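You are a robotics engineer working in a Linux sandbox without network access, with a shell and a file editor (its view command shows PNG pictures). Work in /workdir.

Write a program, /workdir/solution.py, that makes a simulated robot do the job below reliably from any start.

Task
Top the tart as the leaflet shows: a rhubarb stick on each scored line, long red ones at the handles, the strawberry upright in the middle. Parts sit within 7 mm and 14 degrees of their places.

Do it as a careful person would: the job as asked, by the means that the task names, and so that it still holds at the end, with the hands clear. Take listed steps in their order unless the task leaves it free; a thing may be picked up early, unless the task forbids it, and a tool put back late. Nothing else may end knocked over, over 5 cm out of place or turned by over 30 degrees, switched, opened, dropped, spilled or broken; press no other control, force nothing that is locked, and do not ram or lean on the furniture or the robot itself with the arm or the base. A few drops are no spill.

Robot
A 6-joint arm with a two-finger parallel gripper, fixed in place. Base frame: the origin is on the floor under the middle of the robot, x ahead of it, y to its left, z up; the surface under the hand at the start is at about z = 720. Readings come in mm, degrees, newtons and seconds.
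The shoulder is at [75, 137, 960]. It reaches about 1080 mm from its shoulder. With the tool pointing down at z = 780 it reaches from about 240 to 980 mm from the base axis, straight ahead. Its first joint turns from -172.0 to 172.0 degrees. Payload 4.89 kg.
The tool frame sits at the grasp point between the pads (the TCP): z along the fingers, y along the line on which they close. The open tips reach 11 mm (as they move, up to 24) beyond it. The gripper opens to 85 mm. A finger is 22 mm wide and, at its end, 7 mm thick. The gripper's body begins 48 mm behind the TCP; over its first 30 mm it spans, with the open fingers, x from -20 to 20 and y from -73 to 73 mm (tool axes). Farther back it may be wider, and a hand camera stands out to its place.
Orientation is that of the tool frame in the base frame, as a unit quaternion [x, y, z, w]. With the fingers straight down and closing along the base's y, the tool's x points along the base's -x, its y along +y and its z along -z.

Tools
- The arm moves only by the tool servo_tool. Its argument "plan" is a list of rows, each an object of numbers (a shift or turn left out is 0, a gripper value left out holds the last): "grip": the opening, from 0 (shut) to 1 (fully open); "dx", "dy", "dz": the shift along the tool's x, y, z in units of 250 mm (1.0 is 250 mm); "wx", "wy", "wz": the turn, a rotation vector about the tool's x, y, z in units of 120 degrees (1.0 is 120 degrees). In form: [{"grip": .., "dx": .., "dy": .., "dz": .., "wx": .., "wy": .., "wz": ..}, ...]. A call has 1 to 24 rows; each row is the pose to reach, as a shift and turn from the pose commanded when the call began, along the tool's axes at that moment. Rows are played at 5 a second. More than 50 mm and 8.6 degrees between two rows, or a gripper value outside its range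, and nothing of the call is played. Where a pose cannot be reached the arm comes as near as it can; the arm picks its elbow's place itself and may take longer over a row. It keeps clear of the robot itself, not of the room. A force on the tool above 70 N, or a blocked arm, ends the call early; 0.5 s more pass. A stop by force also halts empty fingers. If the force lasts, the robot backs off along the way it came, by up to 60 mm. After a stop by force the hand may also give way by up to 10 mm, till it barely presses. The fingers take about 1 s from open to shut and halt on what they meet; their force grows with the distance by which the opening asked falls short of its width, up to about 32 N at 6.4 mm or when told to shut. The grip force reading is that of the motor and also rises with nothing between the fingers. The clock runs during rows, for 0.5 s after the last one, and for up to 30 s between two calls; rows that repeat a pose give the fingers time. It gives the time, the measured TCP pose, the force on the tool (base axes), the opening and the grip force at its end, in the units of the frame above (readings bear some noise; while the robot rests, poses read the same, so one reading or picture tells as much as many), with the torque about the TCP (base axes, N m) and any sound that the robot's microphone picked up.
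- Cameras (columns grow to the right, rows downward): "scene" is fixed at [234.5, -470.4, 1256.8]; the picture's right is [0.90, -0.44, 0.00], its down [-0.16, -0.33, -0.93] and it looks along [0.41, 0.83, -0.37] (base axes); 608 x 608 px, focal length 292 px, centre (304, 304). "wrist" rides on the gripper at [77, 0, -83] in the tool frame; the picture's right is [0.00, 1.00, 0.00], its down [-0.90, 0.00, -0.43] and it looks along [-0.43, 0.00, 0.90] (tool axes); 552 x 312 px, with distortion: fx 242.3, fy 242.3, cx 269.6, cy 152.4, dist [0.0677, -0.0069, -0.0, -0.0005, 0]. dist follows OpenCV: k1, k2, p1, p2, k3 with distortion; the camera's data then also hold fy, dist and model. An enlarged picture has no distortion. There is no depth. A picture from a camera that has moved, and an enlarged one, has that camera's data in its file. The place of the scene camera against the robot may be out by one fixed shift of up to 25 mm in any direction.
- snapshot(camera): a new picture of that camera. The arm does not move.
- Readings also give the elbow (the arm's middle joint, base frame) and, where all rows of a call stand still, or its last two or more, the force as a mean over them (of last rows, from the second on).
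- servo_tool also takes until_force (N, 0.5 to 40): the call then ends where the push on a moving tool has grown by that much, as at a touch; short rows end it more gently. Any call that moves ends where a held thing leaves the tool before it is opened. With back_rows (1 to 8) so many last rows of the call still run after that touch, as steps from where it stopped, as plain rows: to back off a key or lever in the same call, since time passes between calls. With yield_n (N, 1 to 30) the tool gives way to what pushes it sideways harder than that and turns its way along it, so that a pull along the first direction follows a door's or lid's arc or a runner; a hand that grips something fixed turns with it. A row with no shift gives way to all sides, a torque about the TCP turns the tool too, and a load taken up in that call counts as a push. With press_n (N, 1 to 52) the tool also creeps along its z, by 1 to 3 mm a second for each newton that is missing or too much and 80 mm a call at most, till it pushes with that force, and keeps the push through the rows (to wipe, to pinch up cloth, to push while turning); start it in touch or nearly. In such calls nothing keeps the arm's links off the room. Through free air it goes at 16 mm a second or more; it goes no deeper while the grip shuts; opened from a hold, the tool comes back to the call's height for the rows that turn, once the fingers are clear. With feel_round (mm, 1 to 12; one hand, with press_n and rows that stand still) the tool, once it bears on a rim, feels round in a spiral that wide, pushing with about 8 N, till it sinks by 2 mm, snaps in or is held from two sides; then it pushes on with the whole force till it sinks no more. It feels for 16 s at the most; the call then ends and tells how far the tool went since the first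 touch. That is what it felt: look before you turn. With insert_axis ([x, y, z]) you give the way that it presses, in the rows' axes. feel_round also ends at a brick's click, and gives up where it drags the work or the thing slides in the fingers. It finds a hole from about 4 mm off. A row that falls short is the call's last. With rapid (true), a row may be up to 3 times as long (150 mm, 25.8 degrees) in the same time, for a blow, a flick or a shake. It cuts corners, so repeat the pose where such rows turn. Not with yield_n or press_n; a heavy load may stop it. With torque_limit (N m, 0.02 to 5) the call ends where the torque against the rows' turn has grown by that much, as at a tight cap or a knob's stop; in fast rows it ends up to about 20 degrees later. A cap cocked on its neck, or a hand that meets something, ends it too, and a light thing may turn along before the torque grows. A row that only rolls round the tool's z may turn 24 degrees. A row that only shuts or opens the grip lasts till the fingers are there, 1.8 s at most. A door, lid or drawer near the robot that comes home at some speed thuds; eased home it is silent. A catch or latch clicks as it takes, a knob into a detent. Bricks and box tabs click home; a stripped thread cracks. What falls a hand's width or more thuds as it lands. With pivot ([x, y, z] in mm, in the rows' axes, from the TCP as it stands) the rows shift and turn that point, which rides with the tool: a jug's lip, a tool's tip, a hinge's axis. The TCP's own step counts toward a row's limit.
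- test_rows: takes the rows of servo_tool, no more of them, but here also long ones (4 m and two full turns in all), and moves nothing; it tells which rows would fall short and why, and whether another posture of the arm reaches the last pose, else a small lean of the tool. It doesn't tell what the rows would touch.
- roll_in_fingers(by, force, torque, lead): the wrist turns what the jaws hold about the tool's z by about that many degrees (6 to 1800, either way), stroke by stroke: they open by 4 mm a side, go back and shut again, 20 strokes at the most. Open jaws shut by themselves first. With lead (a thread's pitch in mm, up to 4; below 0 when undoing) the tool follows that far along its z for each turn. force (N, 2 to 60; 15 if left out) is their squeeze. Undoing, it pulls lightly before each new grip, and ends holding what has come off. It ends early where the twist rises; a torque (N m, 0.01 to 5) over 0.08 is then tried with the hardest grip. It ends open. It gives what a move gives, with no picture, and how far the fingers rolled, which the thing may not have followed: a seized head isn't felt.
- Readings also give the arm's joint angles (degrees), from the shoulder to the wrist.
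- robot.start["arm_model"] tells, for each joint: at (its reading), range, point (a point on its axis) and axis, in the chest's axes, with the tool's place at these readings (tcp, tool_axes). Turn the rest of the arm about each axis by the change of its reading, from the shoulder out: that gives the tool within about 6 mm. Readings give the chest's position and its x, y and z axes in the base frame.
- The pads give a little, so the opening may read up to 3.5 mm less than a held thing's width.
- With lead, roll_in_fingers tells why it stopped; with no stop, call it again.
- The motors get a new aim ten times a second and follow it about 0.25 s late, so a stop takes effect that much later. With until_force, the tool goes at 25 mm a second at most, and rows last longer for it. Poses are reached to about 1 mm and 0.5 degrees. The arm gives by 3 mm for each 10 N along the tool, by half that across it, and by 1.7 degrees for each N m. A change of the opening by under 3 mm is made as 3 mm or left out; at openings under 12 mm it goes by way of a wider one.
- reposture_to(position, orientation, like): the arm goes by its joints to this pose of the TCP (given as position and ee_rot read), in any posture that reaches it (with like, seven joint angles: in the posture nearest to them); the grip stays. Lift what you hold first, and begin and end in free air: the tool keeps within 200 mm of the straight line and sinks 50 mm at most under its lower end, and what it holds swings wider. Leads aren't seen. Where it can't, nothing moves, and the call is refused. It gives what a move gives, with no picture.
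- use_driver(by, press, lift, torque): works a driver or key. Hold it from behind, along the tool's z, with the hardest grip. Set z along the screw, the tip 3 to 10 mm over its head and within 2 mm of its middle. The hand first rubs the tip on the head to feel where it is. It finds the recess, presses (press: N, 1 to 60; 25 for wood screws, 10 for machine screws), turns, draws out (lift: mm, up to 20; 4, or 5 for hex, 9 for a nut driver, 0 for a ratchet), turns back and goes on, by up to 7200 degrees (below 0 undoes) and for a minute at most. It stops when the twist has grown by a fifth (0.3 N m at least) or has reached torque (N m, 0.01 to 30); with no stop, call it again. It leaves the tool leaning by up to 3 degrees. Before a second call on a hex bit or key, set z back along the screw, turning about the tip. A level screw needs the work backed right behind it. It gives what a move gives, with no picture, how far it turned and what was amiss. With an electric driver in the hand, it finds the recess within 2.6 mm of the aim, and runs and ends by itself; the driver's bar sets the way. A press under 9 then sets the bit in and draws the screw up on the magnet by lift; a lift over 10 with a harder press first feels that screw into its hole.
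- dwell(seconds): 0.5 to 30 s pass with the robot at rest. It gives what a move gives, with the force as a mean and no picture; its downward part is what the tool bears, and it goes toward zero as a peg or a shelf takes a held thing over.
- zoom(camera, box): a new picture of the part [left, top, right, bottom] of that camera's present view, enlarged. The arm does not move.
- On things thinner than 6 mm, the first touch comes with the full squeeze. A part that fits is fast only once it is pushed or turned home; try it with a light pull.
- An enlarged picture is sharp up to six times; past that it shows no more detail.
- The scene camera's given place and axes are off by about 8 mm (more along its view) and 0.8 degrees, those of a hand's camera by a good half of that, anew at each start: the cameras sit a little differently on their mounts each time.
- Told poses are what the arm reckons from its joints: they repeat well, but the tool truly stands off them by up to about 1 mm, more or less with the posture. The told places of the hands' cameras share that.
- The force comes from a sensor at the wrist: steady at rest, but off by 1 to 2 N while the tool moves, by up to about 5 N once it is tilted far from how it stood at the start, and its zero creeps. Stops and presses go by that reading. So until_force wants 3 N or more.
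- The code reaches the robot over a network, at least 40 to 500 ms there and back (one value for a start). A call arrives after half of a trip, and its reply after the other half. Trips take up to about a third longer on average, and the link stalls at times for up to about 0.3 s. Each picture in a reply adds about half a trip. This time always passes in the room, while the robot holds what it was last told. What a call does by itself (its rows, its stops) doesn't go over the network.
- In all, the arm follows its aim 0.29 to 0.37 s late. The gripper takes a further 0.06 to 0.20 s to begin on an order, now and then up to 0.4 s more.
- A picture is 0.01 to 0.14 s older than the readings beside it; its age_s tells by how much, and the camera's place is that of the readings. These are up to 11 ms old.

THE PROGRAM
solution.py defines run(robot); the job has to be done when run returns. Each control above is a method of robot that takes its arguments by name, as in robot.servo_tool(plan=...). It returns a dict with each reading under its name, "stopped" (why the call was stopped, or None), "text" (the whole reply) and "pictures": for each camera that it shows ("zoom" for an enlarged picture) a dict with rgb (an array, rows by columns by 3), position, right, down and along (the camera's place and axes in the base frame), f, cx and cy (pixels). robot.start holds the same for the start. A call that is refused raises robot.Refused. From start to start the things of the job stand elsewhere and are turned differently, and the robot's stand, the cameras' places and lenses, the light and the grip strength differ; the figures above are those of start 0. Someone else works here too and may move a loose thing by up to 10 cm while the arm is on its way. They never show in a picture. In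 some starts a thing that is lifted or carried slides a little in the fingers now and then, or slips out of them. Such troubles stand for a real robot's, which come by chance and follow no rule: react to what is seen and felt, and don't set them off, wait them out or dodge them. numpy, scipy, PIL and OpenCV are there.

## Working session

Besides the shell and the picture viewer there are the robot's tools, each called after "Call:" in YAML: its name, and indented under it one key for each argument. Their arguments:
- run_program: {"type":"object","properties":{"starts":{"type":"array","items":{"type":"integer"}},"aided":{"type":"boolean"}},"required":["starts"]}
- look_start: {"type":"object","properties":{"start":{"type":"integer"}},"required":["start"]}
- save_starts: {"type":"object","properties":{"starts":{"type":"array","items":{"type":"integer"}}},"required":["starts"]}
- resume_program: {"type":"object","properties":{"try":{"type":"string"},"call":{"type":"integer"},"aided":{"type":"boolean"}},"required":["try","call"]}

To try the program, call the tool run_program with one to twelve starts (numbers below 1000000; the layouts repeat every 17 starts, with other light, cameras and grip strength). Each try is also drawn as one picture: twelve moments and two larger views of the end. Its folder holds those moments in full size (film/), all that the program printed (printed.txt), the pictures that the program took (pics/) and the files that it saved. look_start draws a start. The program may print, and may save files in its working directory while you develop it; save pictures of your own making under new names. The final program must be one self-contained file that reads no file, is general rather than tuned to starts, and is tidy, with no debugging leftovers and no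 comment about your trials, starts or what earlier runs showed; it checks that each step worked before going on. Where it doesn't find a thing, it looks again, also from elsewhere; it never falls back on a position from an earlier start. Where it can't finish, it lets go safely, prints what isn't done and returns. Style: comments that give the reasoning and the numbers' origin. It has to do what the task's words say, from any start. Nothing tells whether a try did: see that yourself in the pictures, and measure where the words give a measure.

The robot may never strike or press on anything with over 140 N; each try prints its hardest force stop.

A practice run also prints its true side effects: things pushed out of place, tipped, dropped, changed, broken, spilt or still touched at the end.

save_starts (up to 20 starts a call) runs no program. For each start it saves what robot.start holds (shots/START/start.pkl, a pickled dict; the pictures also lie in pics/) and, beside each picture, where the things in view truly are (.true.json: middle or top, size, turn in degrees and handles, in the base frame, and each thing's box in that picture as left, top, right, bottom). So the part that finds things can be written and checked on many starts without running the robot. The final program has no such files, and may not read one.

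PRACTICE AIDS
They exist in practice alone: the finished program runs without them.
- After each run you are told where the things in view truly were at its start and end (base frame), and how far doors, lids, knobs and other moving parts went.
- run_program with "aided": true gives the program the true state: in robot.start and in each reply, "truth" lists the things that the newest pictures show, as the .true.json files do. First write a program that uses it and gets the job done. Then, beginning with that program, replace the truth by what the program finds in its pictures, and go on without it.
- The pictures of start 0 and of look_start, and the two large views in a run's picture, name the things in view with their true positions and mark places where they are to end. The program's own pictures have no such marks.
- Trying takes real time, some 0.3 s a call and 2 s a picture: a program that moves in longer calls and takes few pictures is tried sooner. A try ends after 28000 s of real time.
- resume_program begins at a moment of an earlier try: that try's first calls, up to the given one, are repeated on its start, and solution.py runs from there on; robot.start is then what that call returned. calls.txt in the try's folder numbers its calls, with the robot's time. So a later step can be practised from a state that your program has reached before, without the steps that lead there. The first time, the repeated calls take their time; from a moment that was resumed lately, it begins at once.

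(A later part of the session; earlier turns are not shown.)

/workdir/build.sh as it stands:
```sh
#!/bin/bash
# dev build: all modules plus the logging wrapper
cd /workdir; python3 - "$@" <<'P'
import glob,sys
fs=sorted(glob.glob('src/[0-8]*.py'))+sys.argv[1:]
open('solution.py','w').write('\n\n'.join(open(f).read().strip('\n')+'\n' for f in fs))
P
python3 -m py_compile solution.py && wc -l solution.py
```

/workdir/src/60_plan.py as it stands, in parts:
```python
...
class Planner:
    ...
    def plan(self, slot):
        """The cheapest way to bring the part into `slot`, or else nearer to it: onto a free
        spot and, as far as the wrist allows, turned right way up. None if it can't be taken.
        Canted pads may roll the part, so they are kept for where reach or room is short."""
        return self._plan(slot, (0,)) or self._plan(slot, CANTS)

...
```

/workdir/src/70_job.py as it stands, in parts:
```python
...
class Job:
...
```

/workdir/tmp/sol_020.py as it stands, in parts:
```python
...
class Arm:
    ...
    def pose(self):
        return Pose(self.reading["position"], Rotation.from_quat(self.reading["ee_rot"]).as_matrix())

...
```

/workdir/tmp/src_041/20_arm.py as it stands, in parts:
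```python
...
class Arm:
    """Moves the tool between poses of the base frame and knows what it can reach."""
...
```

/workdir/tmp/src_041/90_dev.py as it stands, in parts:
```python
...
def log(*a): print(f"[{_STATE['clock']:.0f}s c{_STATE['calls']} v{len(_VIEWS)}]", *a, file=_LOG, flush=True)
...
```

```bash
cd /workdir && sed -n 280,312p src/40_parts.py; sed -n 1,40p src/50_world.py; cat src/60_plan.py
```

```text
    shifts, spread = np.arange(-4, 4.01, 0.1), 0.22       # mm: the pose's error, and that of one line
    evidence = []
    for roll in rolls:
        rays = CORNERS[kind][:len(SECTION), 1:] @ turn(X_AXIS, roll)[1:, 1:].T - eye
        depth = rays @ sight
        place = rays @ across / depth * np.linalg.norm(eye)
        share = (place[:, None] - place) / (np.roll(place, -1) - place + 1e-9)
        behind = depth[:, None] - (depth + share * (np.roll(depth, -1) - depth))
        chance = CREASES * ~((share > 0) & (share < 1) & (behind > 0.1)).any(1)
        chance[[place.argmin(), place.argmax()]] = 0.9
        # Corners that fall close together make one line between them.
        weight = chance / np.maximum(np.exp(-0.5 * ((place[:, None] - place) / 0.45) ** 2) @ chance, 1e-3)
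        gaps = (shifts[:, None] + place)[..., None] - lines
        met = np.exp(-0.5 * (gaps / spread) ** 2) @ odds / (spread * np.sqrt(2 * np.pi))
        evidence.append((np.log(1 - chance + chance * met) @ weight).max())
    return np.array(evidence)


def find_roll(views, kind, pose, uneven):
    """How a stick on the axis of `pose` is rolled. Returns the frame of that axis, the roll about
    it, and the log odds against any quite different roll."""
    rolls = np.arange(-180, 180, 3)
    resting_there = np.abs(wrap(rolls[:, None] - RESTING_ROLLS)).min(1) < 5
    # Most lie right way up, and only an edge or a neighbour holds one at an odd roll.
    prior = 2.5 * (np.abs(rolls) < 30) - (1 if uneven else 4) * ~resting_there
    frames = []
    for along in (pose.axes[:, 0], -pose.axes[:, 0]):            # the section is lopsided
        side = unit(np.cross(UP, along))
        frames.append(Pose(pose.p, np.column_stack([along, side, np.cross(along, side)])))
    evidence = np.array([prior + sum(crease_evidence(view, kind, frame, rolls) for view in views) for frame in frames])
    end, best = np.unravel_index(evidence.argmax(), evidence.shape)
    different = np.abs(wrap(np.array([rolls, -rolls]) - rolls[best] * (1, -1)[end])) > 35
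    return frames[end], rolls[best], evidence.max() - evidence[different].max()
# --------------------------------------------------------------------------- the table and what stands on it

NOMINAL_TABLE = 720.0     # measured anew once the tart is in view
CELL = 2.0                # of the height map
MAP_HALF = 800.0
BOARD_HEIGHT = 8.0
CLUTTER_HEIGHT = 260.0    # taken for whatever no picture sees past; the leaflet, the tallest thing, is 230
WALL = 5000.0


def convex(points, shape):
    mask = np.zeros(shape, np.uint8)
    cv2.fillConvexPoly(mask, np.round(cv2.convexHull(np.float32(points)) * 16).astype(np.int32), 1, shift=4)
    return mask > 0


def grown(mask, mm):
    """A map's mask with its edge moved out by `mm`, or in if that is negative."""
    change = cv2.dilate if mm > 0 else cv2.erode
    return change(mask.astype(np.uint8), disc(abs(mm) / CELL)) > 0


def opened(mask, mm):
    return grown(grown(mask, -mm), mm)


class World:
    """A height map of the work place, made from survey pictures, and the list of parts.

    The room is a box and the table stands square to it. So no wall can stand within the hull
    of the table top, a strip before it, and the `open_air` where the robot is or has been;
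    everything beyond that hull counts as wall."""

    def __init__(self, tart, open_air):
        self.tart, self.open_air = tart, open_air
        self.table_z = tart.p[2] - FILLING_DEPTH
        self.origin = tart.p[:2] - MAP_HALF
        self.grid = level_grid(tart.p, MAP_HALF, CELL, self.table_z)
        self.shape = self.grid.shape[:2]
        self.views, self.parts = [], []
# --------------------------------------------------------------------------- planning

BERRY_WIDTH = 27.0    # as the pads read it
STAND_OFF = 42.0      # above a grip or a place: clears the 29 mm strawberry

# (roll, cost) for setting a part down on a free spot. The hand can turn a part by about 100 degrees
# in one grip. Let go at a tilt, a stick falls flat from up to 50 degrees, the strawberry from 36.
STICK_STOPS = ((0, 8), (15, 9), (-15, 9), (30, 10), (-30, 10), (87, 16), (-102, 16), (-177, 24))
BERRY_STOPS = ((0, 8), (12, 9), (24, 10), (BERRY_FLANK, 16))
CANTS = (12, -12, 24, -24)      # of the pads against a part, where square ones won't do


class Grip:
    """One way of taking a part: the tool's pose, the width between the pads (as the part lies, and
    once it is square to them), the opening with which the fingers come, and from which direction."""

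    def __init__(self, part, tool, widths, opening, down, cost):
        self.tool, self.opening, self.cost = tool, opening, cost
        self.width, self.square_width = widths
        self.above = tool.shifted(-STAND_OFF * down)
        self.in_hand = tool.inverse() * part.pose


def grips(part, cants):
    """Grips by the sides, by the ends, or by back and underside, with the tool leaning about the
    line on which the fingers close, and the pads canted against the part by each of `cants`.
    Deep, centred, upright and untried ones cost least."""
    axes, berry = part.pose.axes, part.kind == "strawberry"
    middle = part.pose.apply([0, 0, -5 * berry])      # where it is widest
    if not berry:
        ways = [sign * axis for axis in axes.T for sign in (1, -1)]
    elif axes[2, 2] > 0.9:
        ways = [heading(yaw) for yaw in range(0, 360, 30)]
    else:
        ways = [sign * unit(np.cross(UP, axes[:, 2])) for sign in (1, -1)]
    for closing, cant in product(ways, cants):
        if abs(closing[2]) > 0.6:
            continue
        down = unit(closing * closing[2] - UP)
        upright = np.column_stack([np.cross(closing, down), closing, down]) @ turn(X_AXIS, cant)
        square = np.degrees(np.arctan2(-axes[:, 2] @ upright[:, 0], -axes[:, 2] @ upright[:, 2]))
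        widths = [BERRY_WIDTH if berry else np.ptp(part.corners @ way) for way in (upright[:, 1], closing)]
        # How far the tips go past the part's middle, and how far the pads sit off it sideways.
        if berry:
            depths, offsets, slacks = (4.5, 3), (0, -4, 4), (20, 10)
        elif abs(closing @ axes[:, 0]) > 0.9:
            depths, offsets, slacks = (5.8, 3, 0.5, -2), (0, -4, 4), (12, 7)
        else:
            far = SIZE[part.kind][0] / 2 - 9
            depths, offsets, slacks = (5.8, 3.6, 1.5), (0, -far / 2, far / 2, -far, far), (12, 7)
        for pitch in {*range(-60, 61, 10), round(float(np.clip(square, -60, 60)), 1)}:
            tool = upright @ turn(Y_AXIS, pitch)
            lean = angle_between(tool[:, 2], -UP)
            failures = sum(angle_of(tool @ failed.T) < 15 for failed in part.failed_grips)
            for depth, offset, slack in product(depths, offsets, slacks):
                place = middle + tool @ [offset, 0, depth - tip_reach(widths[0])]
                cost = (0.03 * lean + 0.2 * (depths[0] - depth) + 0.08 * abs(offset) + 0.15 * (slacks[0] - slack)
                        + 0.05 * abs(cant) + 2.5 * failures)
                yield Grip(part, Pose(place, tool), widths, widths[0] + slack, upright[:, 2], cost)


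class Plan:
    """A grip, and the pose in which the part is then set down: in its slot, or on a free spot."""

    def __init__(self, grip, goal, final, cost):
        self.grip, self.goal, self.final, self.cost = grip, goal, final, cost


class Planner:
    """Finds grips, places and ways that keep the hand clear, with one part left out of the map."""

    def __init__(self, arm, world, part=None):
        self.arm, self.world, self.part = arm, world, part
        self.maps = world.obstacles(part)

    def _surface(self, pose, opening, load=None):
        """Points on the hand, its load and the wrist; None if the arm doesn't reach that pose."""
        housings, reachable = self.arm.wrist(pose)
        if not reachable:
            return None
        points = hand_points(round(opening)) if load is None else np.vstack([hand_points(round(opening)), load])
        return np.vstack([pose.apply(points), *(housings[:, None] + WRIST_BALLS)])

    def room(self, pose, opening, load=None):
        """0 if the hand can't be there; 1 to 3 for the widest margin that it keeps."""
        points = self._surface(pose, opening, load)
        for margins, heights in enumerate(self.maps):
            if points is None or (self.world.read(heights, points) > points[:, 2]).any():
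                return margins
        return 3

    def doubtful_points(self):
        """Of the grips that only clutter stands in the way of, the least hindered is chosen. Returns
        the points of hand and wrist that the map puts inside that clutter, or None."""
        best, ground = (np.inf, None), self.world.ground(self.part) + 1
        for grip in grips(self.part, (0, *CANTS)):
            points = self._surface(grip.tool, grip.opening)
            if points is not None and self.arm.wrist(grip.above)[1]:
                depths = self.world.read(self.maps[0], points) - points[:, 2]
                inside, cost = points[depths > 0], depths.clip(0).sum() + 30 * grip.cost
                if (cost < best[0] and 0 < depths.max() < CLUTTER_HEIGHT            # deeper is a wall
                        and (self.world.read(ground, inside) < inside[:, 2]).all()):
                    best = (cost, inside)
        return best[1]

    def _cramp(self, tool, above, *openings):
        """The cost of working at this pose for want of room."""
        least = 3
        for pose, opening in [(tool, opening) for opening in openings] + [(above, openings[0])]:
            least = min(least, self.room(pose, opening))
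            if not least:
                return np.inf
        return 1.2 * (least == 1)

    def _roll(self, a, b):
        return 0.002 * abs(self.arm.swing_and_roll(a)[1] - self.arm.swing_and_roll(b)[1])

    def plan(self, slot):
        """The cheapest way to bring the part into `slot`, or else nearer to it: onto a free
        spot and, as far as the wrist allows, turned right way up. None if it can't be taken.
        Canted pads may roll the part, so they are kept for where reach or room is short."""
        return self._plan(slot, (0,)) or self._plan(slot, CANTS)

    def _plan(self, slot, cants):
        part, berry = self.part, self.part.kind == "strawberry"
        spots = self.world.free_spots(part)
        aims = []                                   # (cost, in its slot, poses that differ only in place and yaw)
        if slot is not None:
            yaws = range(0, 360, 30 if berry else 180)
            aims.append((0, True, [Pose(slot.p, turn(UP, yaw) @ slot.axes) for yaw in yaws]))
        tilt = angle_between(part.pose.axes[:, 2], UP)
        for roll, cost in BERRY_STOPS if berry else STICK_STOPS:
            # Nothing is gained by putting it back as it was.
            useful = [spot for spot in spots if abs(roll) < tilt - 30 or np.linalg.norm(spot - part.pose.p) > 45]
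            poses = [resting(part.kind, turn(UP, yaw) @ turn(X_AXIS, roll), spot)
                     for spot in useful for yaw in range(0, 360, 30)]
            aims += [(cost, False, poses)] * bool(poses)

        options = []
        for grip in grips(part, cants):
            to_tool, tip = grip.in_hand.inverse(), finger_sections(grip.width)[0]
            tips = to_tool.apply(np.vstack([section_corners(tip, 1), section_corners(tip, -1)]))
            for cost, final, poses in aims:
                lean = angle_between(poses[0].axes @ to_tool.axes[:, 2], -UP)
                lowest = (tips @ poses[0].axes.T)[:, 2].min() - (CORNERS[part.kind] @ poses[0].axes.T)[:, 2].min()
                # On the tart there is room for the fingers only at a stick's sides.
                by_the_sides = berry or abs(to_tool.axes[1, 1]) > 0.95
                if lean < (32 if final and not berry else 62) and lowest > 1 and (by_the_sides or not final):
                    options.append((grip.cost + cost + 0.04 * lean, grip, final, poses))
        options.sort(key=lambda option: option[0])

        best, at_pick = Plan(None, None, False, np.inf), {}
        for cost, grip, final, poses in options:
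            if cost > best.cost - 0.05:
                break
            if grip not in at_pick:
                at_pick[grip] = self._cramp(grip.tool, grip.above, grip.opening, grip.width)
                if np.isfinite(at_pick[grip]):
                    at_pick[grip] += self._roll(self.arm.aim, grip.tool)
            cost += at_pick[grip]
            for goal in poses if cost < best.cost else ():
                tool = goal * grip.in_hand.inverse()
                total = cost + self._roll(grip.tool, tool)
                if total < best.cost:
                    total += self._cramp(tool, tool.shifted(STAND_OFF * UP), grip.width + 7, grip.width)
                if total < best.cost:
                    best = Plan(grip, goal, final, total)
        return best if best.grip else None

    def route(self, goal, opening, load=None):
        """A way to `goal` with as much room as can be had: straight, or by poses above the two
        ends, nearer to the robot, or nearer to the tart, over which the air is free. It is a list
        of (poses, cramped), or None if there is no way."""
        start, hub = self.arm.aim, self.world.tart.p + 200 * UP
        # The map errs on the tight side, so a hand that starts in a tight place may feel its way out.
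        hemmed_in = self.room(start, opening, load) < 2

        def exits(pose):
            inward = (hub - pose.p) * [1, 1, 0]
            raised = pose.shifted(35 * UP)
            aside = [[pose.shifted(inward * min(1, mm / max(np.linalg.norm(inward), 1)) + 35 * UP)] for mm in (40, 130)]
            high = pose.at_height(max(raised.p[2], self.world.table_z + CLUTTER_HEIGHT + 60))
            nearer = raised.shifted(80 * UP - 130 * heading(self.arm.azimuth(pose.p)))
            return [[], [raised], *aside, [raised, Pose(hub, pose.axes)], [raised, nearer], [high]]

        @lru_cache(maxsize=None)
        def leg(a, b):
            cost, least = 0.0, 3
            for pose in self.arm.line(a, b, step=12, step_angle=4):
                room = self.room(pose, opening, load)
                leaving = hemmed_in and np.linalg.norm(pose.p - start.p) < 55 and pose.p[2] > start.p[2] - 15
                if room == 0 and not leaving:
                    return np.inf, None
                cost += (30, 5, 0.7, 0)[room]
                least = min(least, room)
                if load is not None:                    # what slips out here could fall off the table
                    cost += 1.5 * self.world.read(self.world.near_edge, pose.apply(load.mean(0)))
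            path = self.arm.line(a, b, step=(5, 5, 22, 40)[least], step_angle=(3, 3, 6, 7.5)[least])
            return cost + len(path), (path, least < 2)

        best = (np.inf, None)
        for out, back in product(exits(start), exits(goal)):
            stops = [start, *out, *back[::-1], goal]
            if sum(np.linalg.norm(a.p - b.p) / 40 + 1 for a, b in zip(stops, stops[1:])) < best[0]:
                costs, legs = zip(*(leg(a, b) for a, b in zip(stops, stops[1:])))
                if sum(costs) < best[0]:
                    best = (sum(costs), legs)
        return best[1]
```

```bash
cd /workdir && sed -n 1,300p src/70_job.py
```

```text
# --------------------------------------------------------------------------- the job

SEARCHES = ((0, 0), (70, 45), (-70, -45))       # shift along the table and turn of the camera


class Stuck(Exception):
    """The job can't be carried on."""


class Slot:
    """Where one part belongs."""

    def __init__(self, tart, kind, angle, radius):
        self.kind, self.angle = kind, angle
        self.pose = resting(kind, turn(UP, angle) @ tart.axes, tart.apply(radius * heading(angle)))
        self.part = None
        self.tries = self.misses = 0

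    def __str__(self):
        if self.kind == "strawberry":
            return "the strawberry"
        return f"the {self.kind} stick {self.angle} degrees from the handle"

    def error(self, pose):
        """How far a part in this pose is from its place: mm and degrees."""
        off = self.pose.inverse() * pose
        twist = 0 if self.kind == "strawberry" else wrap(bearing(off.axes[:, 0]), 180)
        return np.linalg.norm(off.p), np.hypot(twist, angle_between(off.axes[:, 2], UP))

    def accept(self, part):
        """Counts the part as placed if it lies well within the 7 mm and 14 degrees allowed. At
        first the limit is the 4 mm gap to its neighbours; after two misses it is eased."""
        mm, degrees = self.error(part.pose)
        share = 0.5 if self.misses < 2 else 0.75
        if part.kind == self.kind and mm < 7 * share and degrees < 14 * share:
            self.part, part.placed = part, True
        return part.placed


def leaflet_slots(tart):
    """In the leaflet's order. The radii are the middles of the scored lines; 0 degrees is at a handle."""
    rings = (("pink", 30, 37.0), ("red", 0, 82.5), ("green", 30, 82.5))
    return [Slot(tart, "strawberry", 0, 0)] + [Slot(tart, kind, first + 60 * k, radius)
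                                               for kind, first, radius in rings for k in range(6)]


class Job:
    def __init__(self, robot):
        self.robot = robot
        self.arm = Arm(robot)
        self.eye = Eye(self.arm)
        self.world = None
        self.pattern = None             # of the filling
        self.facing = 0.0               # the bearing across the table
        self.slots = []
        self.vain_searches = dict.fromkeys(CORNERS, 0)
        self.held = None                # the part in the hand and its grip

    # ---- getting about

    def go(self, pose, opening=None):
        """Travels to `pose`, with the held part or else ending with that opening, and feels its
        way where there is little room. Returns whether it got there."""
        arm, part, load = self.arm, None, None
        if self.held:
            part, grip = self.held
            load = grip.in_hand.apply(CORNERS[part.kind])
        planner = Planner(arm, self.world, part)
        narrow, wide = sorted([arm.opening, arm.opening if self.held else opening])
        # The fingers move on the way, unless one of its ends has too little room for that.
        tight = wide - narrow > 3 and min(planner.room(end, wide) for end in (arm.aim, pose)) < 2
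        legs = planner.route(pose, narrow if tight else wide, load)
        if legs is None:
            log('  no route to', pose.p)
            return False
        if tight:
            arm.set_opening(narrow)
        for cramped, group in groupby(legs, key=lambda leg: leg[1]):
            path = [pose for poses, _ in group for pose in poses]
            log('  cramped', len(path)) if cramped else None
            if not arm.play(path, None if tight else opening, **({"until_force": 8} if cramped else {})):
                log('  travel stopped', arm.pose.p, arm.reading['force'])
                return False
        if tight:
            arm.set_opening(opening)
        return True

    def go_above(self, point, distance, opening=0.0, turn_by=0):
        """Aims the camera at `point` from as straight above as reach and room allow."""
        planner, routes = Planner(self.arm, self.world), 0
        inward = unit((self.world.tart.p - point) * [1, 1, 0])
        choices = product((0, 50, 100), (15, 5, -5, -15), (1, 0.8), (0, -35, 35))
        for shift, pitch, scale, more in sorted(choices, key=lambda c: c[0] / 4 - c[1] - 60 * c[2] + abs(c[3]) / 2):
            pose = self.eye.aimed_at(point + shift * inward, scale * distance, self.facing + turn_by + more, pitch)
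            if routes < 4 and planner.room(pose, opening) == 3:
                routes += 1
                if self.go(pose, opening):
                    return True
        return False

    # ---- the first look round

    def tart_guesses(self):
        """Where the tart may be: where a camera sees something like it, or else amid the green sticks,
        which lie on both sides of it. The arm may hide it, so both cameras look again once that has moved."""
        below = np.r_[self.arm.shoulder[:2], NOMINAL_TABLE + FILLING_DEPTH]
        grid = level_grid(below, 900, 5, below[2])
        in_reach = np.linalg.norm(grid - below, axis=-1) < 900
        for _ in range(2):
            for view in (View(self.robot.snapshot(camera="scene")["pictures"]["scene"]), self.eye.look()):
                yield from tart_candidates(view, below, 1100)[:1]
                green = grid[in_reach & (view.sample(view.clear * skin(view, "green"), grid) > 0)]
                if len(green):
                    yield green.mean(0)

    def grope(self, pose):
        """Goes to `pose` with no map: up first, over all that stands on the table, and feeling for walls."""
        arm = self.arm
        path = arm.through([arm.aim.at_height(max(arm.aim.p[2], pose.p[2] - 20)), pose])
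        # Such a call also ends where the robot is in its own way. A plain one slides past that.
        if not (arm.play(path, 0, until_force=12) or arm.reading["stopped"] or arm.blocked):
            arm.move(pose, opening=0, step=6, step_angle=3)

    def find_tart(self):
        """Looks at each guess from above till one proves to be the tart, and maps the table round it."""
        arm, eye = self.arm, self.eye
        open_air = np.vstack([arm.shoulder + ring(200, 0), arm.pose.p])       # the shoulder sweeps that ring

        def look_at(point):
            poses = [eye.aimed_at(point, 420, arm.azimuth(point), pitch) for pitch in (12, 4, -4, -12, -20)]
            for pose in [pose for pose in poses if arm.wrist(pose)[1]][:1]:
                self.grope(pose)
            view = eye.look()
            return view, next(iter(tart_candidates(view, point, 450)), None)

        for guess in self.tart_guesses():
            view, centre = look_at(guess)
            if centre is not None and np.linalg.norm(centre - guess) > 80:
                view, centre = look_at(centre)
            round_wrist = arm.wrist(arm.pose)[0][0] + ring(100, 0)
            if centre is not None and self.survey(view, centre, np.vstack([open_air, round_wrist])):
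                return
        raise Stuck("the tart was not found")

    def survey_points(self, shift=0):
        """Two rows along the table, before and behind the boards' middles."""
        across, along = heading(self.facing), heading(self.facing + 90)
        return [self.world.tart.p + a * across + (b + shift) * along
                for a, b in ((-150, 0), (-170, 210), (70, 200), (90, 0), (60, -240), (-90, -430), (-170, -220))]

    def survey(self, view, centre, open_air):
        """Maps the table, then measures the camera's mounting and the tart's frame. Returns
        False if what lies at `centre` isn't a scored tart."""
        arm, eye = self.arm, self.eye
        filling = level_grid(centre, 60, 3, centre[2])
        clear = view.sample(view.clear, filling) > 0.99
        eye.cast = [np.median(view.sample(view.colour[i], filling)[clear]) - FILLING_COLOUR[i] for i in (0, 1)]
        views = [view.corrected(None, eye.cast)]
        self.world = World(Pose(centre, np.eye(3)), open_air).add(views, with_parts=False)
        self.facing = self.world.facing(arm.azimuth(centre))
        for number, point in enumerate(self.survey_points()):
            if self.go_above(point, 360):
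                views.append(eye.look())
            if number in (0, 3, 6):                   # each new map frees the way to the next views
                self.world = World(self.world.tart, open_air).add(views, with_parts=False)

        # Turned views tell the camera's shift across, leaning ones its shift along its sight.
        planner, close = Planner(arm, self.world), []
        for further in (0, 40):
            for turn_by, distance, pitch in ((-95, 250, 15), (-80, 190, -15), (0, 200, -15),
                                             (60, 190, -15), (80, 250, 15), (0, 260, 15)):
                poses = [eye.aimed_at(centre, distance + further + more, self.facing + turn_by, share * pitch)
                         for more, share in ((0, 1), (30, 1), (30, 0.5), (60, 0))]
                pose = next((pose for pose in poses if planner.room(pose, FULL_OPENING) == 3), None)
                if pose and self.go(pose, FULL_OPENING):
                    close.append(eye.look())
            found = calibrate(close[-6:], centre) if len(close) > 2 else None
            if found and found[2] < 0.8:
                fix, centre[2], _ = found
                views, close = ([view.corrected(fix, eye.cast) for view in group] for group in (views, close))
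                frames = filter(None, (read_scored_lines(view, centre) for view in close[::-1]))
                tart = next(filter(None, (turned_to_handles(frame, views + close) for frame in frames)), None)
                if tart:
                    eye.fix, self.pattern = fix, filling_pattern(close[-6:], tart)
                    self.world = World(tart, open_air).add(views)
                    self.slots = leaflet_slots(tart)
                    log('calibrated', fix[:3], np.degrees(fix[3:]).round(2).tolist(), round(found[2], 2), len(views), len(close), 'tart', tart.p, round(bearing(tart.axes[:, 0]), 1))
                    log('parts', {k: sum(p.kind == k for p in self.world.parts) for k in CORNERS})
                    _keep_world(self.world)
                    return True
        return False

    def look_round(self, point, turn_by=0):
        """Brings the parts round `point` up to date. The picture also mends the map, whose gaps
        may be why a part was missed or seemed out of reach."""
        if self.go_above(point, 310, turn_by=turn_by):
            view = self.eye.look()
            self.world.add([view], with_parts=False).observe(view)

    def look_through(self, points):
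        """The map makes each thing as tall as the lowest line of sight over it, which is often much
        too tall. A picture that shows the table behind these points proves them to be free air.
        Returns whether a place for such a picture was reached."""
        world, planner, places = self.world, Planner(self.arm, self.world), []
        points = np.vstack([point + ring(15, -10, 4) for point in points])
        for side, out, up in product(range(0, 360, 20), (100, 170, 240, 310), (120, 190, 260)):
            camera = points.mean(0) + out * heading(side) + up * UP
            if all(np.linalg.norm(camera - view.position) > 70 for view in world.views):
                sights = points - camera
                rays = np.linspace(points, camera + sights * (world.table_z - camera[2]) / sights[:, 2:], 40)
                # The higher a line of sight leaves the clutter, the likelier it is to get past it.
                heights = np.where(world.read(world.fixed, rays) > 0, rays[..., 2], points[:, 2]).min(0)
                bare = world.read(world.known & world.table & (world.radius > 150), rays[-1])
                places.append((np.mean(bare * (heights - world.table_z)), camera, side + 180))
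        routes = 0
        for merit, camera, yaw in sorted(places, key=lambda place: -place[0]):
            for turn_by, pitch in product((0, 45, -45, 90, -90), (0, -20, 20)) if merit > 0 else ():
                pose = self.eye.tool_pose(camera, yaw + turn_by, pitch)
                view = self.eye.view_from(pose, 0)
                if routes < 4 and planner.room(pose, 0) == 3 and view.sample(view.clear, points[None]).mean() > 0.9:
                    routes += 1
                    log('  over clutter', points.mean(0), len(points) // 4, round(merit), camera, yaw + turn_by, pitch)
                    if self.go(pose, 0):
                        world.add([self.eye.look()], with_parts=False)
                        return True
                    break
        return False

    def search(self, kind):
        """Looks over the table again, each time from other places, till a part of that kind turns up."""
        if self.vain_searches[kind] < len(SEARCHES):
            log('search', kind)
            shift, turn_by = SEARCHES[self.vain_searches[kind]]
            for point in self.survey_points(shift):
                self.look_round(point, turn_by)
                if any(part.kind == kind and not part.placed and not part.failures for part in self.world.parts):
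                    return
            self.vain_searches[kind] += 1

    # ---- taking a part

    def side_view(self, part, yaw, opening, earlier=()):
        """A close picture of the part from about 30 degrees to one side of a camera that looks
        towards `yaw`, and from another side than the `earlier` ones; or None."""
        planner, choices, routes = Planner(self.arm, self.world, part), [], 0
        for turn_by, pitch, side, height in product((0, -45, 45, -90, 90, 180), (0, -20, 20), (1, -1), (170, 220)):
            sight = side * 0.55 * heading(yaw + turn_by + 90) + np.tan(np.radians(pitch - 11)) * heading(yaw + turn_by)
            camera = part.pose.p + height * (UP + sight)
            rays = np.linspace(part.corners + 3 * UP, camera, 50)
            hidden = (self.world.read(planner.maps[0], rays) > rays[..., 2] + 1).any(0).mean()
            alike = sum(max(0, 25 - angle_between(UP + sight, view.position - part.pose.p)) for view in earlier)
            cost = (0.01 * abs(turn_by) + 0.03 * abs(pitch) + 0.01 * height + 8 * hidden + 0.2 * alike
                    + 0.002 * np.linalg.norm(camera - self.world.tart.p))
            choices.append((cost, self.eye.tool_pose(camera, yaw + turn_by, pitch)))
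        for _, pose in sorted(choices, key=lambda choice: choice[0]):
            if (routes < 4 and planner.room(pose, opening) == 3
                    and in_full_view(self.eye.view_from(pose, opening), part.kind, part.pose)):
                routes += 1
                if self.go(pose, opening):
                    return self.eye.close_up(part.surroundings(32))
        return None

    def measure(self, part, views):
        """Fits the part to its close pictures. Returns False if they don't all show it in one place."""
        score, pose, certainty = self.world.fit(part, views)
        log('  fit', part.kind, len(views), round(score, 2), _desc(pose), _truth(Part(part.kind, pose)), 'cert', round(certainty, 1), 'cover', [round(float(cover(view, part.kind, pose)), 2) for view in views])
        # A true fit has over half of its outline on an edge. Half of it may be hidden, but not all.
        found = score > 0.42 and all(cover(view, part.kind, pose) > 0.35 for view in views)
        if found:
            part.pose, part.certainty = pose, certainty
            self.world.drop_doubles(part, views)
        return found

    def approach(self, part, slot):
        """Looks at the part from at least two sides and ends above it. Returns the plan, or None if
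        the part isn't as it was thought to be, can't be taken, or proves to lie in `slot` already."""
        def new_plan():
            return Planner(self.arm, self.world, part).plan(slot.pose if slot else None)

        kind, plan = part.kind, new_plan()
        yaw = self.arm.swing_and_roll(plan.grip.tool)[1] if plan else self.facing
        views = [self.side_view(part, yaw, plan.grip.opening if plan else 30)]
        if not views[0]:
            return None
        self.world.observe(views[0])
        if part not in self.world.parts or part.kind != kind:
            log('  gone or other kind')
            return None
        fitted = self.measure(part, views)
        for _ in range(3 if fitted else 0):
            points = None if new_plan() else Planner(self.arm, self.world, part).doubtful_points()
            if points is None or not self.look_through(points):
                break
        for _ in range(7):
            plan, view = new_plan(), None
            # One more picture from the side, if the part seems impossible to take or its pose is in
            # doubt. Odds of e^5 are 150 to 1.
            if len(views) < 4 and (not plan or (part.certainty < 5 if len(views) > 1 else not fitted)):
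                view = self.side_view(part, yaw, plan.grip.opening if plan else 30, views)
            if not view:
```

```bash
cd /workdir && sed -n 300,580p src/70_job.py; cat src/90_dev.py src/91_test.py; cat ev.sh ends.py extra.py
```

```text
            if not view:
                if not plan:
                    log('  no plan')
                    return None
                off = self.arm.aim.inverse() * plan.grip.above
                there = len(views) > 1 and np.linalg.norm(off.p) < 14 and angle_of(off.axes) < 12
                if not there and not self.go(plan.grip.above, plan.grip.opening):
                    log('  no way there')
                    part.failed_grips.append(plan.grip.tool.axes)
                    continue
                # Two grips can be so even that each further look would favour the other.
                if there or len(views) > 4:
                    return None if slot and slot.accept(part) else plan
                view = self.eye.close_up(part.surroundings(14))
            views.append(view)
            if not self.measure(part, views) or slot and part.certainty > 5 and slot.accept(part):
                return None
        return None

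    def holds(self):
        """Whether the part that was gripped is still in the hand."""
        (part, grip), arm = self.held, self.arm
        if abs(arm.opening - grip.width) > 3.5:
            return False
        # The motor reads up to 0.3 N on nothing, which is too near the light grip on the strawberry.
        return (arm.reading["grip_force"] > 0.7 or part.kind == "strawberry"
                and cover(self.eye.look(), part.kind, arm.pose * grip.in_hand) > 0.6)

    def pinch(self):
        """Closes lightly on the strawberry. Asked for a millimetre under its width, the jaws may
        press with 20 N and crush it, so they close in by fifths of a millimetre till they press
        with ten times its weight. They obey no change under 3 mm, so each step starts wider."""
        arm, asked = self.arm, BERRY_WIDTH + 1
        for _ in range(22):
            arm.set_opening(asked + 3.3)
            arm.set_opening(asked)
            log('  berry', round(asked, 1), arm.opening, arm.reading['grip_force'])
            if arm.reading["grip_force"] >= 0.8:
                return
            asked = max(asked - 0.2, arm.opening - 1)

    def squeeze(self, grip):
        """Closes on a stick. Asked for 5 mm under its width, the jaws press with about 20 N."""
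        self.arm.set_opening(grip.width - 5)
        if max(self.arm.opening, grip.square_width) < grip.width - 2:       # canted pads have rolled it square
            grip.width = grip.square_width
            self.arm.set_opening(grip.width - 6)

    def take(self, part, grip):
        """Closes on the part and lifts it a little. Returns whether it is in the hand."""
        arm, back = self.arm, grip.above.p - grip.tool.p
        if abs(arm.opening - grip.opening) > 2:
            arm.set_opening(grip.opening)
        free = np.array(arm.reading["force"])
        touched = arm.feel([(grip.tool.shifted(0.7 * back), 5), (grip.tool, 4)], 5)
        if touched and not arm.blocked and np.linalg.norm(arm.reading["force"] - free) < 2:   # it only brushed by
            touched = arm.feel([(grip.tool, 2)], 4)
        if np.linalg.norm(arm.pose.p - grip.tool.p) > (2.5 if touched else 4):
            log('  blocked on the way down', arm.pose.p - grip.tool.p, arm.reading['force'])
            arm.move(arm.aim.shifted(back), step=15)
            return False
        if part.kind == "strawberry":
            self.pinch()
        else:
            self.squeeze(grip)
        log('  gripped', arm.opening, arm.reading['grip_force'], 'width', round(grip.width, 1), arm.reading['force'], 'off', arm.pose.p - grip.tool.p)
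        self.held = (part, grip)
        if self.holds() and arm.move(arm.aim.shifted(0.35 * back), step=10) and self.holds():
            return True
        self.held = None
        arm.set_opening(grip.opening)
        arm.move(arm.aim.shifted(back), step=15)
        return False

    # ---- setting it down

    def seen_in_hand(self, part, in_hand):
        """The part's pose in the tool frame, from a picture. The pads fix its place across them and
        two of its turns, but it can slide between them. They hide a stick's sides, not its ends."""
        part.pose = self.arm.pose * in_hand
        view = self.eye.close_up(part.surroundings(14))
        tool = self.arm.pose            # as of the picture
        part.pose = tool * in_hand
        score, pose = fit_outline([view], part.kind, part.pose, (5, 0.3, 0.6, 0.2, 0.8, 0.2), tool.axes, ends_only=True)
        seen = tool.inverse() * pose
        log('  in hand', round(score, 2), seen.p - in_hand.p, Rotation.from_matrix(seen.axes @ in_hand.axes.T).as_rotvec(degrees=True), _truth(part, tool))
        return Pose(seen.p * [1, 0, 1], in_hand.axes) if score > 0.3 else in_hand

    def lower(self, tool):
        """Lowers the held part till it touches. Returns how far above `tool` that was."""
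        arm = self.arm
        arm.feel([(tool.shifted(25 * UP), 5), (tool.shifted(5 * UP), 3.5), (tool.shifted(-3.5 * UP), 0.9)], 3)
        if arm.pose.p[2] > tool.p[2] + 2 and not arm.blocked:       # the force reading may have been noise
            arm.feel([(tool.shifted(-3.5 * UP), 1.0)], 3)
        log('  touch', arm.pose.p - tool.p)
        return arm.pose.p[2] - tool.p[2]

    def release(self):
        (_, grip), self.held = self.held, None
        self.arm.set_opening(min(grip.opening, grip.width + 8))
        self.arm.move(self.arm.aim.shifted((STAND_OFF + 6) * UP), step=15)

    def set_down(self, part, plan):
        """Carries the held part to its goal and lets go of it there. Returns whether that worked."""
        in_hand = plan.grip.in_hand
        above = (plan.goal * in_hand.inverse()).shifted(STAND_OFF * UP)
        arrived = any(self.holds() and self.go(above) for _ in range(2))
        for _ in range(2):
            if not arrived or not self.holds():
                break
            in_hand = self.seen_in_hand(part, in_hand)
            # Touching down much too early means that it has met a neighbour or the crust.
            if self.lower(plan.goal * in_hand.inverse()) < 8:
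                part.pose, part.failed_grips = plan.goal, []
                self.release()
                return True
            arrived = not self.arm.blocked and self.arm.move(above, step=15)
        self.put_aside()
        return False

    def put_aside(self):
        """Gets rid of any part in the hand as gently as it can: on a free spot, or else where the hand is."""
        if not self.held or not self.holds():
            self.held = None
            return
        arm, (part, grip) = self.arm, self.held
        log('  put aside')
        for spot in self.world.free_spots(part):
            tool = resting(part.kind, arm.aim.axes @ grip.in_hand.axes, spot) * grip.in_hand.inverse()
            if self.go(tool.shifted(STAND_OFF * UP)):
                break
        below = (arm.aim * grip.in_hand).apply(CORNERS[part.kind])[:, 2].min() - self.world.level(arm.aim.p)
        arm.feel([(arm.aim.shifted(-(below + 3) * UP), 2.5)], 3)
        self.release()

    # ---- checking

    def check(self, slot, part, view):
        """Marks the part as placed if the picture shows it in the slot, and as loose if not."""
        if part.placed:                 # it can't have rolled over without leaving its place
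            score, pose = fit_outline([view], part.kind, part.pose, FLAT)
        else:
            score, pose, _ = self.world.fit(part, [view])
        log('  check', slot.kind, slot.angle, round(score, 2), 'off', np.array(slot.error(pose)), _truth(Part(part.kind, pose)))
        slot.part, part.placed = None, False
        if score > 0.45:
            part.pose = pose
            slot.accept(part)
        slot.misses += not part.placed
        return part.placed

    def follow_tart(self, view):
        """If the picture shows that the dish has been pushed, moves the slots and their parts along."""
        old = self.world.tart
        new = locate_tart(view, self.pattern, old)
        log('  tart', (new.p - old.p, round(angle_of(new.axes @ old.axes.T), 2)) if new else None)
        # Either limit makes 2 mm at the outer slots, which is twice what a picture may be off.
        if new and (np.linalg.norm(new.p - old.p) > 2 or angle_of(new.axes @ old.axes.T) > 1.4):
            log('  tart moved')
            for thing in self.slots + [slot.part for slot in self.slots if slot.part]:
                thing.pose = new * old.inverse() * thing.pose
            self.world.tart = new
            self.world.add([view], with_parts=False)
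            # Parts that rode along may have been taken for strays meanwhile.
            self.world.parts = [part for part in self.world.parts if part.placed or not self.on_tart(part.pose.p)]

    def inspect(self):
        """Checks the dish and every placed part from above, and looks for strays. A picture's edge
        cuts off one rim of the dish, so it takes two at least, from different sides."""
        unchecked, looks = [slot for slot in self.slots if slot.part], 0
        log('inspect')
        for turn_by in (0, 90, -90):
            if not self.go_above(self.world.tart.p, 270, FULL_OPENING, turn_by):
                continue
            whole, looks = self.eye.look(), looks + 1
            self.follow_tart(whole)
            visible = [slot for slot in unchecked if in_full_view(whole, slot.kind, slot.pose)]
            while visible:
                view = self.eye.close_up(visible[-1].part.surroundings(45))
                for slot in {visible[-1], *(slot for slot in visible if in_full_view(view, slot.kind, slot.pose))}:
                    self.check(slot, slot.part, view)
                    visible.remove(slot)
                    unchecked.remove(slot)
            self.world.observe(whole)
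            if looks > 1 and not unchecked:
                return

    # ---- the work

    def on_tart(self, point, margin=0):
        return self.world.read(self.world.radius, point) < CRUST_RADII[1] + margin

    def choose(self, slot):
        """The part to move next for this slot: one that has strayed onto the tart, else the best of
        the right kind, or a neighbour that hems that one in. None if it is time to search."""
        loose = [part for part in self.world.parts if not part.placed]
        strays = [part for part in loose if part.failures < 3 and self.on_tart(part.pose.p)]
        wanted = [part for part in loose if part.kind == slot.kind]

        def cost(part):
            return 200 * part.failures - 300 * part.quality + np.linalg.norm(part.pose.p - slot.pose.p)

        part = min(strays or wanted, key=cost, default=None)
        goal = slot.pose if part in wanted else None
        if part and part.failures and not Planner(self.arm, self.world, part).plan(goal):
            near = [other for other in loose if other is not part and other.failures < 2
                    and np.linalg.norm(other.pose.p - part.pose.p) < 70]
            part = min(near, key=lambda other: np.linalg.norm(other.pose.p - part.pose.p), default=part)
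        return None if part and part.failures > 1 and slot.tries % 3 == 0 else part

    def work_on(self, slot):
        """One move towards filling the slot."""
        part = self.choose(slot)
        if part is None:
            self.search(slot.kind)
            return
        log('slot', slot.kind, slot.angle, 'try', slot.tries, 'part', part.kind, part.pose.p, round(float(part.quality), 2))
        if part.kind != slot.kind:
            # One that has been nudged on the tart goes back; one that hems another in is only moved.
            empty = [other for other in self.slots
                     if other.kind == part.kind and not other.part and self.on_tart(part.pose.p)]
            slot = min(empty, key=lambda other: np.linalg.norm(other.pose.p - part.pose.p), default=None)
        plan = self.approach(part, slot)
        if part.placed:
            log('  in place already')
            return
        log('  plan', 'final' if plan.final else 'stage', round(plan.cost, 1), 'w', round(plan.grip.width), round(plan.grip.opening), 'lean', round(angle_between(plan.grip.tool.axes[:, 2], -UP)), 'in hand', plan.grip.in_hand.p, 'goal', _desc(plan.goal)) if plan else None
        if not plan or not self.take(part, plan.grip):
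            part.failures += 1
            part.failed_grips += [plan.grip.tool.axes] if plan else []
            mishaps = [part.pose.p]
        elif not self.set_down(part, plan):
            log('  lost at', self.arm.pose.p, self.arm.opening)
            self.world.parts.remove(part)
            mishaps = [self.arm.pose.at_height(self.world.table_z).p, plan.goal.p]
        elif plan.final:
            view = self.eye.close_up(part.surroundings(14))
            well = tart_in_place(view, self.pattern, self.world.tart) and self.check(slot, part, view)
            mishaps = [] if well else [slot.pose.p]
        else:
            mishaps = []
        # Something has moved or fallen there. On the tart it may have pushed other parts.
        for mishap in mishaps:
            if not self.on_tart(mishap, 20):
                self.look_round(mishap)
        if any(self.on_tart(mishap, 20) for mishap in mishaps):
            self.inspect()

    def run(self):
        self.find_tart()
        for _ in range(3):
            while slot := next((slot for slot in self.slots if not slot.part and slot.tries < 10), None):
                slot.tries += 1
                self.work_on(slot)
            self.inspect()
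            to_be_had = {part.kind for part in self.world.parts if not part.placed}
            to_be_had |= {kind for kind, count in self.vain_searches.items() if count < len(SEARCHES)}
            again = [slot for slot in self.slots if not slot.part and slot.kind in to_be_had]
            if not again:
                return
            for slot in again:
                slot.tries = 4


def run(robot):
    job = Job(robot)
    try:
        job.run()
    except Exception as trouble:        # whatever it was, the hand must not be left holding a part
        log(traceback.format_exc())
        print("Stopped:", repr(trouble))
        with suppress(robot.Refused):
            job.put_aside()
    missing = [str(slot) for slot in job.slots if not slot.part] if job.slots else ["everything"]
    print("Not done: " + "; ".join(missing) if missing else "The tart is topped.")


# ---- development only
import pickle, time, traceback
np.set_printoptions(precision=1, suppress=True, linewidth=200)
_LOG = open('log.txt', 'w'); _VIEWS = []; _STATE = {'clock': 0, 'calls': 0, 'truth': None}
def log(*a): print(f"[{_STATE['clock']:.0f}s c{_STATE['calls']} v{len(_VIEWS)}]", *a, file=_LOG, flush=True)
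class _Spy:
    def __init__(s, r): s.r = r; s.start = r.start; s.Refused = r.Refused
    def __getattr__(s, n):
        f = getattr(s.r, n)
        def g(**k):
            out = f(**k); _STATE['calls'] += 1; _STATE['clock'] = out.get('clock', _STATE['clock'])
            if out.get('pictures'): _STATE['truth'] = out.get('truth')
            if out.get('stopped') and 'as much as was asked' not in out['stopped']: log('  stopped:', out['stopped'][:110], out['position'])
            for w in ('thud', 'crack', 'short'):
                if w in out['text'] and n == 'servo_tool': log('  text:', out['text'][-200:].replace('\n', ' | ')); break
            return out
        return g
def _desc(p): return f"{p.p.round(1)} y{bearing(p.axes[:,0]):.0f} p{np.degrees(np.arcsin(np.clip(p.axes[2,0],-1,1))):.0f} r{np.degrees(np.arctan2(p.axes[2,1],p.axes[2,2])):.0f}"
def _truth(part, tool=None):
    T = _STATE['truth']; T = T['things'] if isinstance(T, dict) else T
    T = [t for t in T or [] if part.kind in t['name']]
    if not T: return ''
    t = min(T, key=lambda t: np.linalg.norm(part.pose.p - t['centre'])); e = t['centre'] - part.pose.p
    if np.linalg.norm(e) > 25: return '| TRUE ?'
    if tool is not None: e = e @ tool.axes
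    return f"| TRUE d{e} dyaw {wrap(t['yaw'] - bearing(part.pose.axes[:, 0]), 180):.0f} tilt {t.get('tilt')}"
def _distinct(T):
    out = []
    for t in T:
        if all(angle_between(t[2].axes[:, 2], o[2].axes[:, 2]) > 12 for o in out): out.append(t)
    return out
_view0 = Eye._view
def _view1(self, picture):
    aim = self.arm.aim.p; v = _view0(self, picture); _STATE.setdefault('drift', []).append(np.linalg.norm(aim - self.arm.aim.p)); v.index = len(_VIEWS)
    _VIEWS.append(dict(meta={k: x for k, x in picture.items() if k != 'rgb'}, fingers=v.fingers, fix=v.fix, cast=v.cast, truth=_STATE['truth'],
                       pose=(self.arm.pose.p, self.arm.pose.axes), opening=self.arm.opening, calls=_STATE['calls']))
    return v
Eye._view = _view1
_run0 = run
def run(robot):
    t = time.process_time()
    try: _run0(_Spy(robot))
    except Exception: log(traceback.format_exc()); print(traceback.format_exc()[-900:])
    finally:
        pickle.dump(_VIEWS, open('views.pkl', 'wb')); print('clock', _STATE['clock'], 'calls', _STATE['calls'], 'views', len(_VIEWS), 'cpu', round(time.process_time() - t)); log('drift', np.percentile(_STATE['drift'], [50, 90, 100]))
def _keep_world(w):
    import gzip
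    d = {k: v for k, v in w.__dict__.items() if k not in ('grid', 'parts', 'tart', 'views')}
    d['tart'] = (w.tart.p, w.tart.axes); d['parts'] = [(p.kind, p.pose.p, p.pose.axes, p.quality) for p in w.parts]
    pickle.dump(d, gzip.open('world.pkl.gz', 'wb', 1))
# dev only: work only on the parts that seem out of reach at first
def _only(self):
    self.find_tart()
    hard = [p for p in self.world.parts if not Planner(self.arm, self.world, p).plan(next(s for s in self.slots if s.kind == p.kind).pose)]
    log('hard', [(p.kind, p.pose.p) for p in hard])
    for p in hard:
        slot = next(s for s in self.slots if s.kind == p.kind and not s.part)
        self.choose = lambda slot: p if p in self.world.parts else None
        while not slot.part and slot.tries < 4 and p in self.world.parts:
            slot.tries += 1; self.work_on(slot)
        print(p.kind, 'placed', bool(slot.part), 'tries', slot.tries)
    self.slots = self.slots[:1]
Job.run = _only
#!/bin/bash
for d in "$@"; do echo "== $d"; sed -n 2p $d/log.txt | cut -c1-100; grep -E "blocked|no route|no way|no plan|travel stopped|put aside|lost at|search|Traceback|stage|gone|stopped|text|inspect|in place|tart |push|over clutter|hard" $d/log.txt | cut -c1-150; done
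import sys
from PIL import Image
fs=[d+'/film.png' for d in sys.argv[1:]]
ims=[Image.open(f).crop((640,615,1280,985)) for f in fs]
W=Image.new('RGB',(640*3,370*((len(ims)+2)//3)))
for i,im in enumerate(ims): W.paste(im,(640*(i%3),370*(i//3)))
W.save('tmp/a.png')
import sys,glob,os,json
for d in sys.argv[1:]:
    L=[l.split() for l in open(d+'/calls.txt')]
    firstzoom=next(i for i,l in enumerate(L) if l[3]=='zoom')
    lastservo=max(i for i,l in enumerate(L) if l[3]=='servo_tool')
    print(d,len(L),[(int(l[0]),float(l[1])) for i,l in enumerate(L) if i>firstzoom and l[3]=='snapshot'])
```

```bash
cd /workdir && cat > src/92_stress.py <<'E'
# dev only: let go of some parts in mid-carry, to practise the recovery
_rng = np.random.default_rng()
_DROP = {'on': None, 'count': 0}
_set_down0, _play0 = Job.set_down, Arm.play
def _set_down1(self, part, plan):
    _DROP['on'] = plan.grip.width if _DROP['count'] < 5 and _rng.random() < 0.3 else None
    try: return _set_down0(self, part, plan)
    finally: _DROP['on'] = None
def _play1(self, path, opening=None, **o):
    w = _DROP['on']
    if w is None or len(path) < 4: return _play0(self, path, opening, **o)
    _DROP['on'] = None; _DROP['count'] += 1
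    k = int(np.clip(round(_rng.uniform(0.2, 1.05) * len(path)), 1, len(path)))
    _play0(self, path[:k], opening, **o)
    log('  TEST DROP at', self.pose.p)
    _play0(self, [self.aim] * 2, w + 12); _play0(self, [self.aim] * 2, max(w - 12, 0))
    return False
Job.set_down, Arm.play = _set_down1, _play1
E
sed -i 's/blocked|no route/TEST DROP|blocked|no route/' ev.sh
./build.sh src/90_dev.py src/92_stress.py
```

```text
2048 solution.py
```

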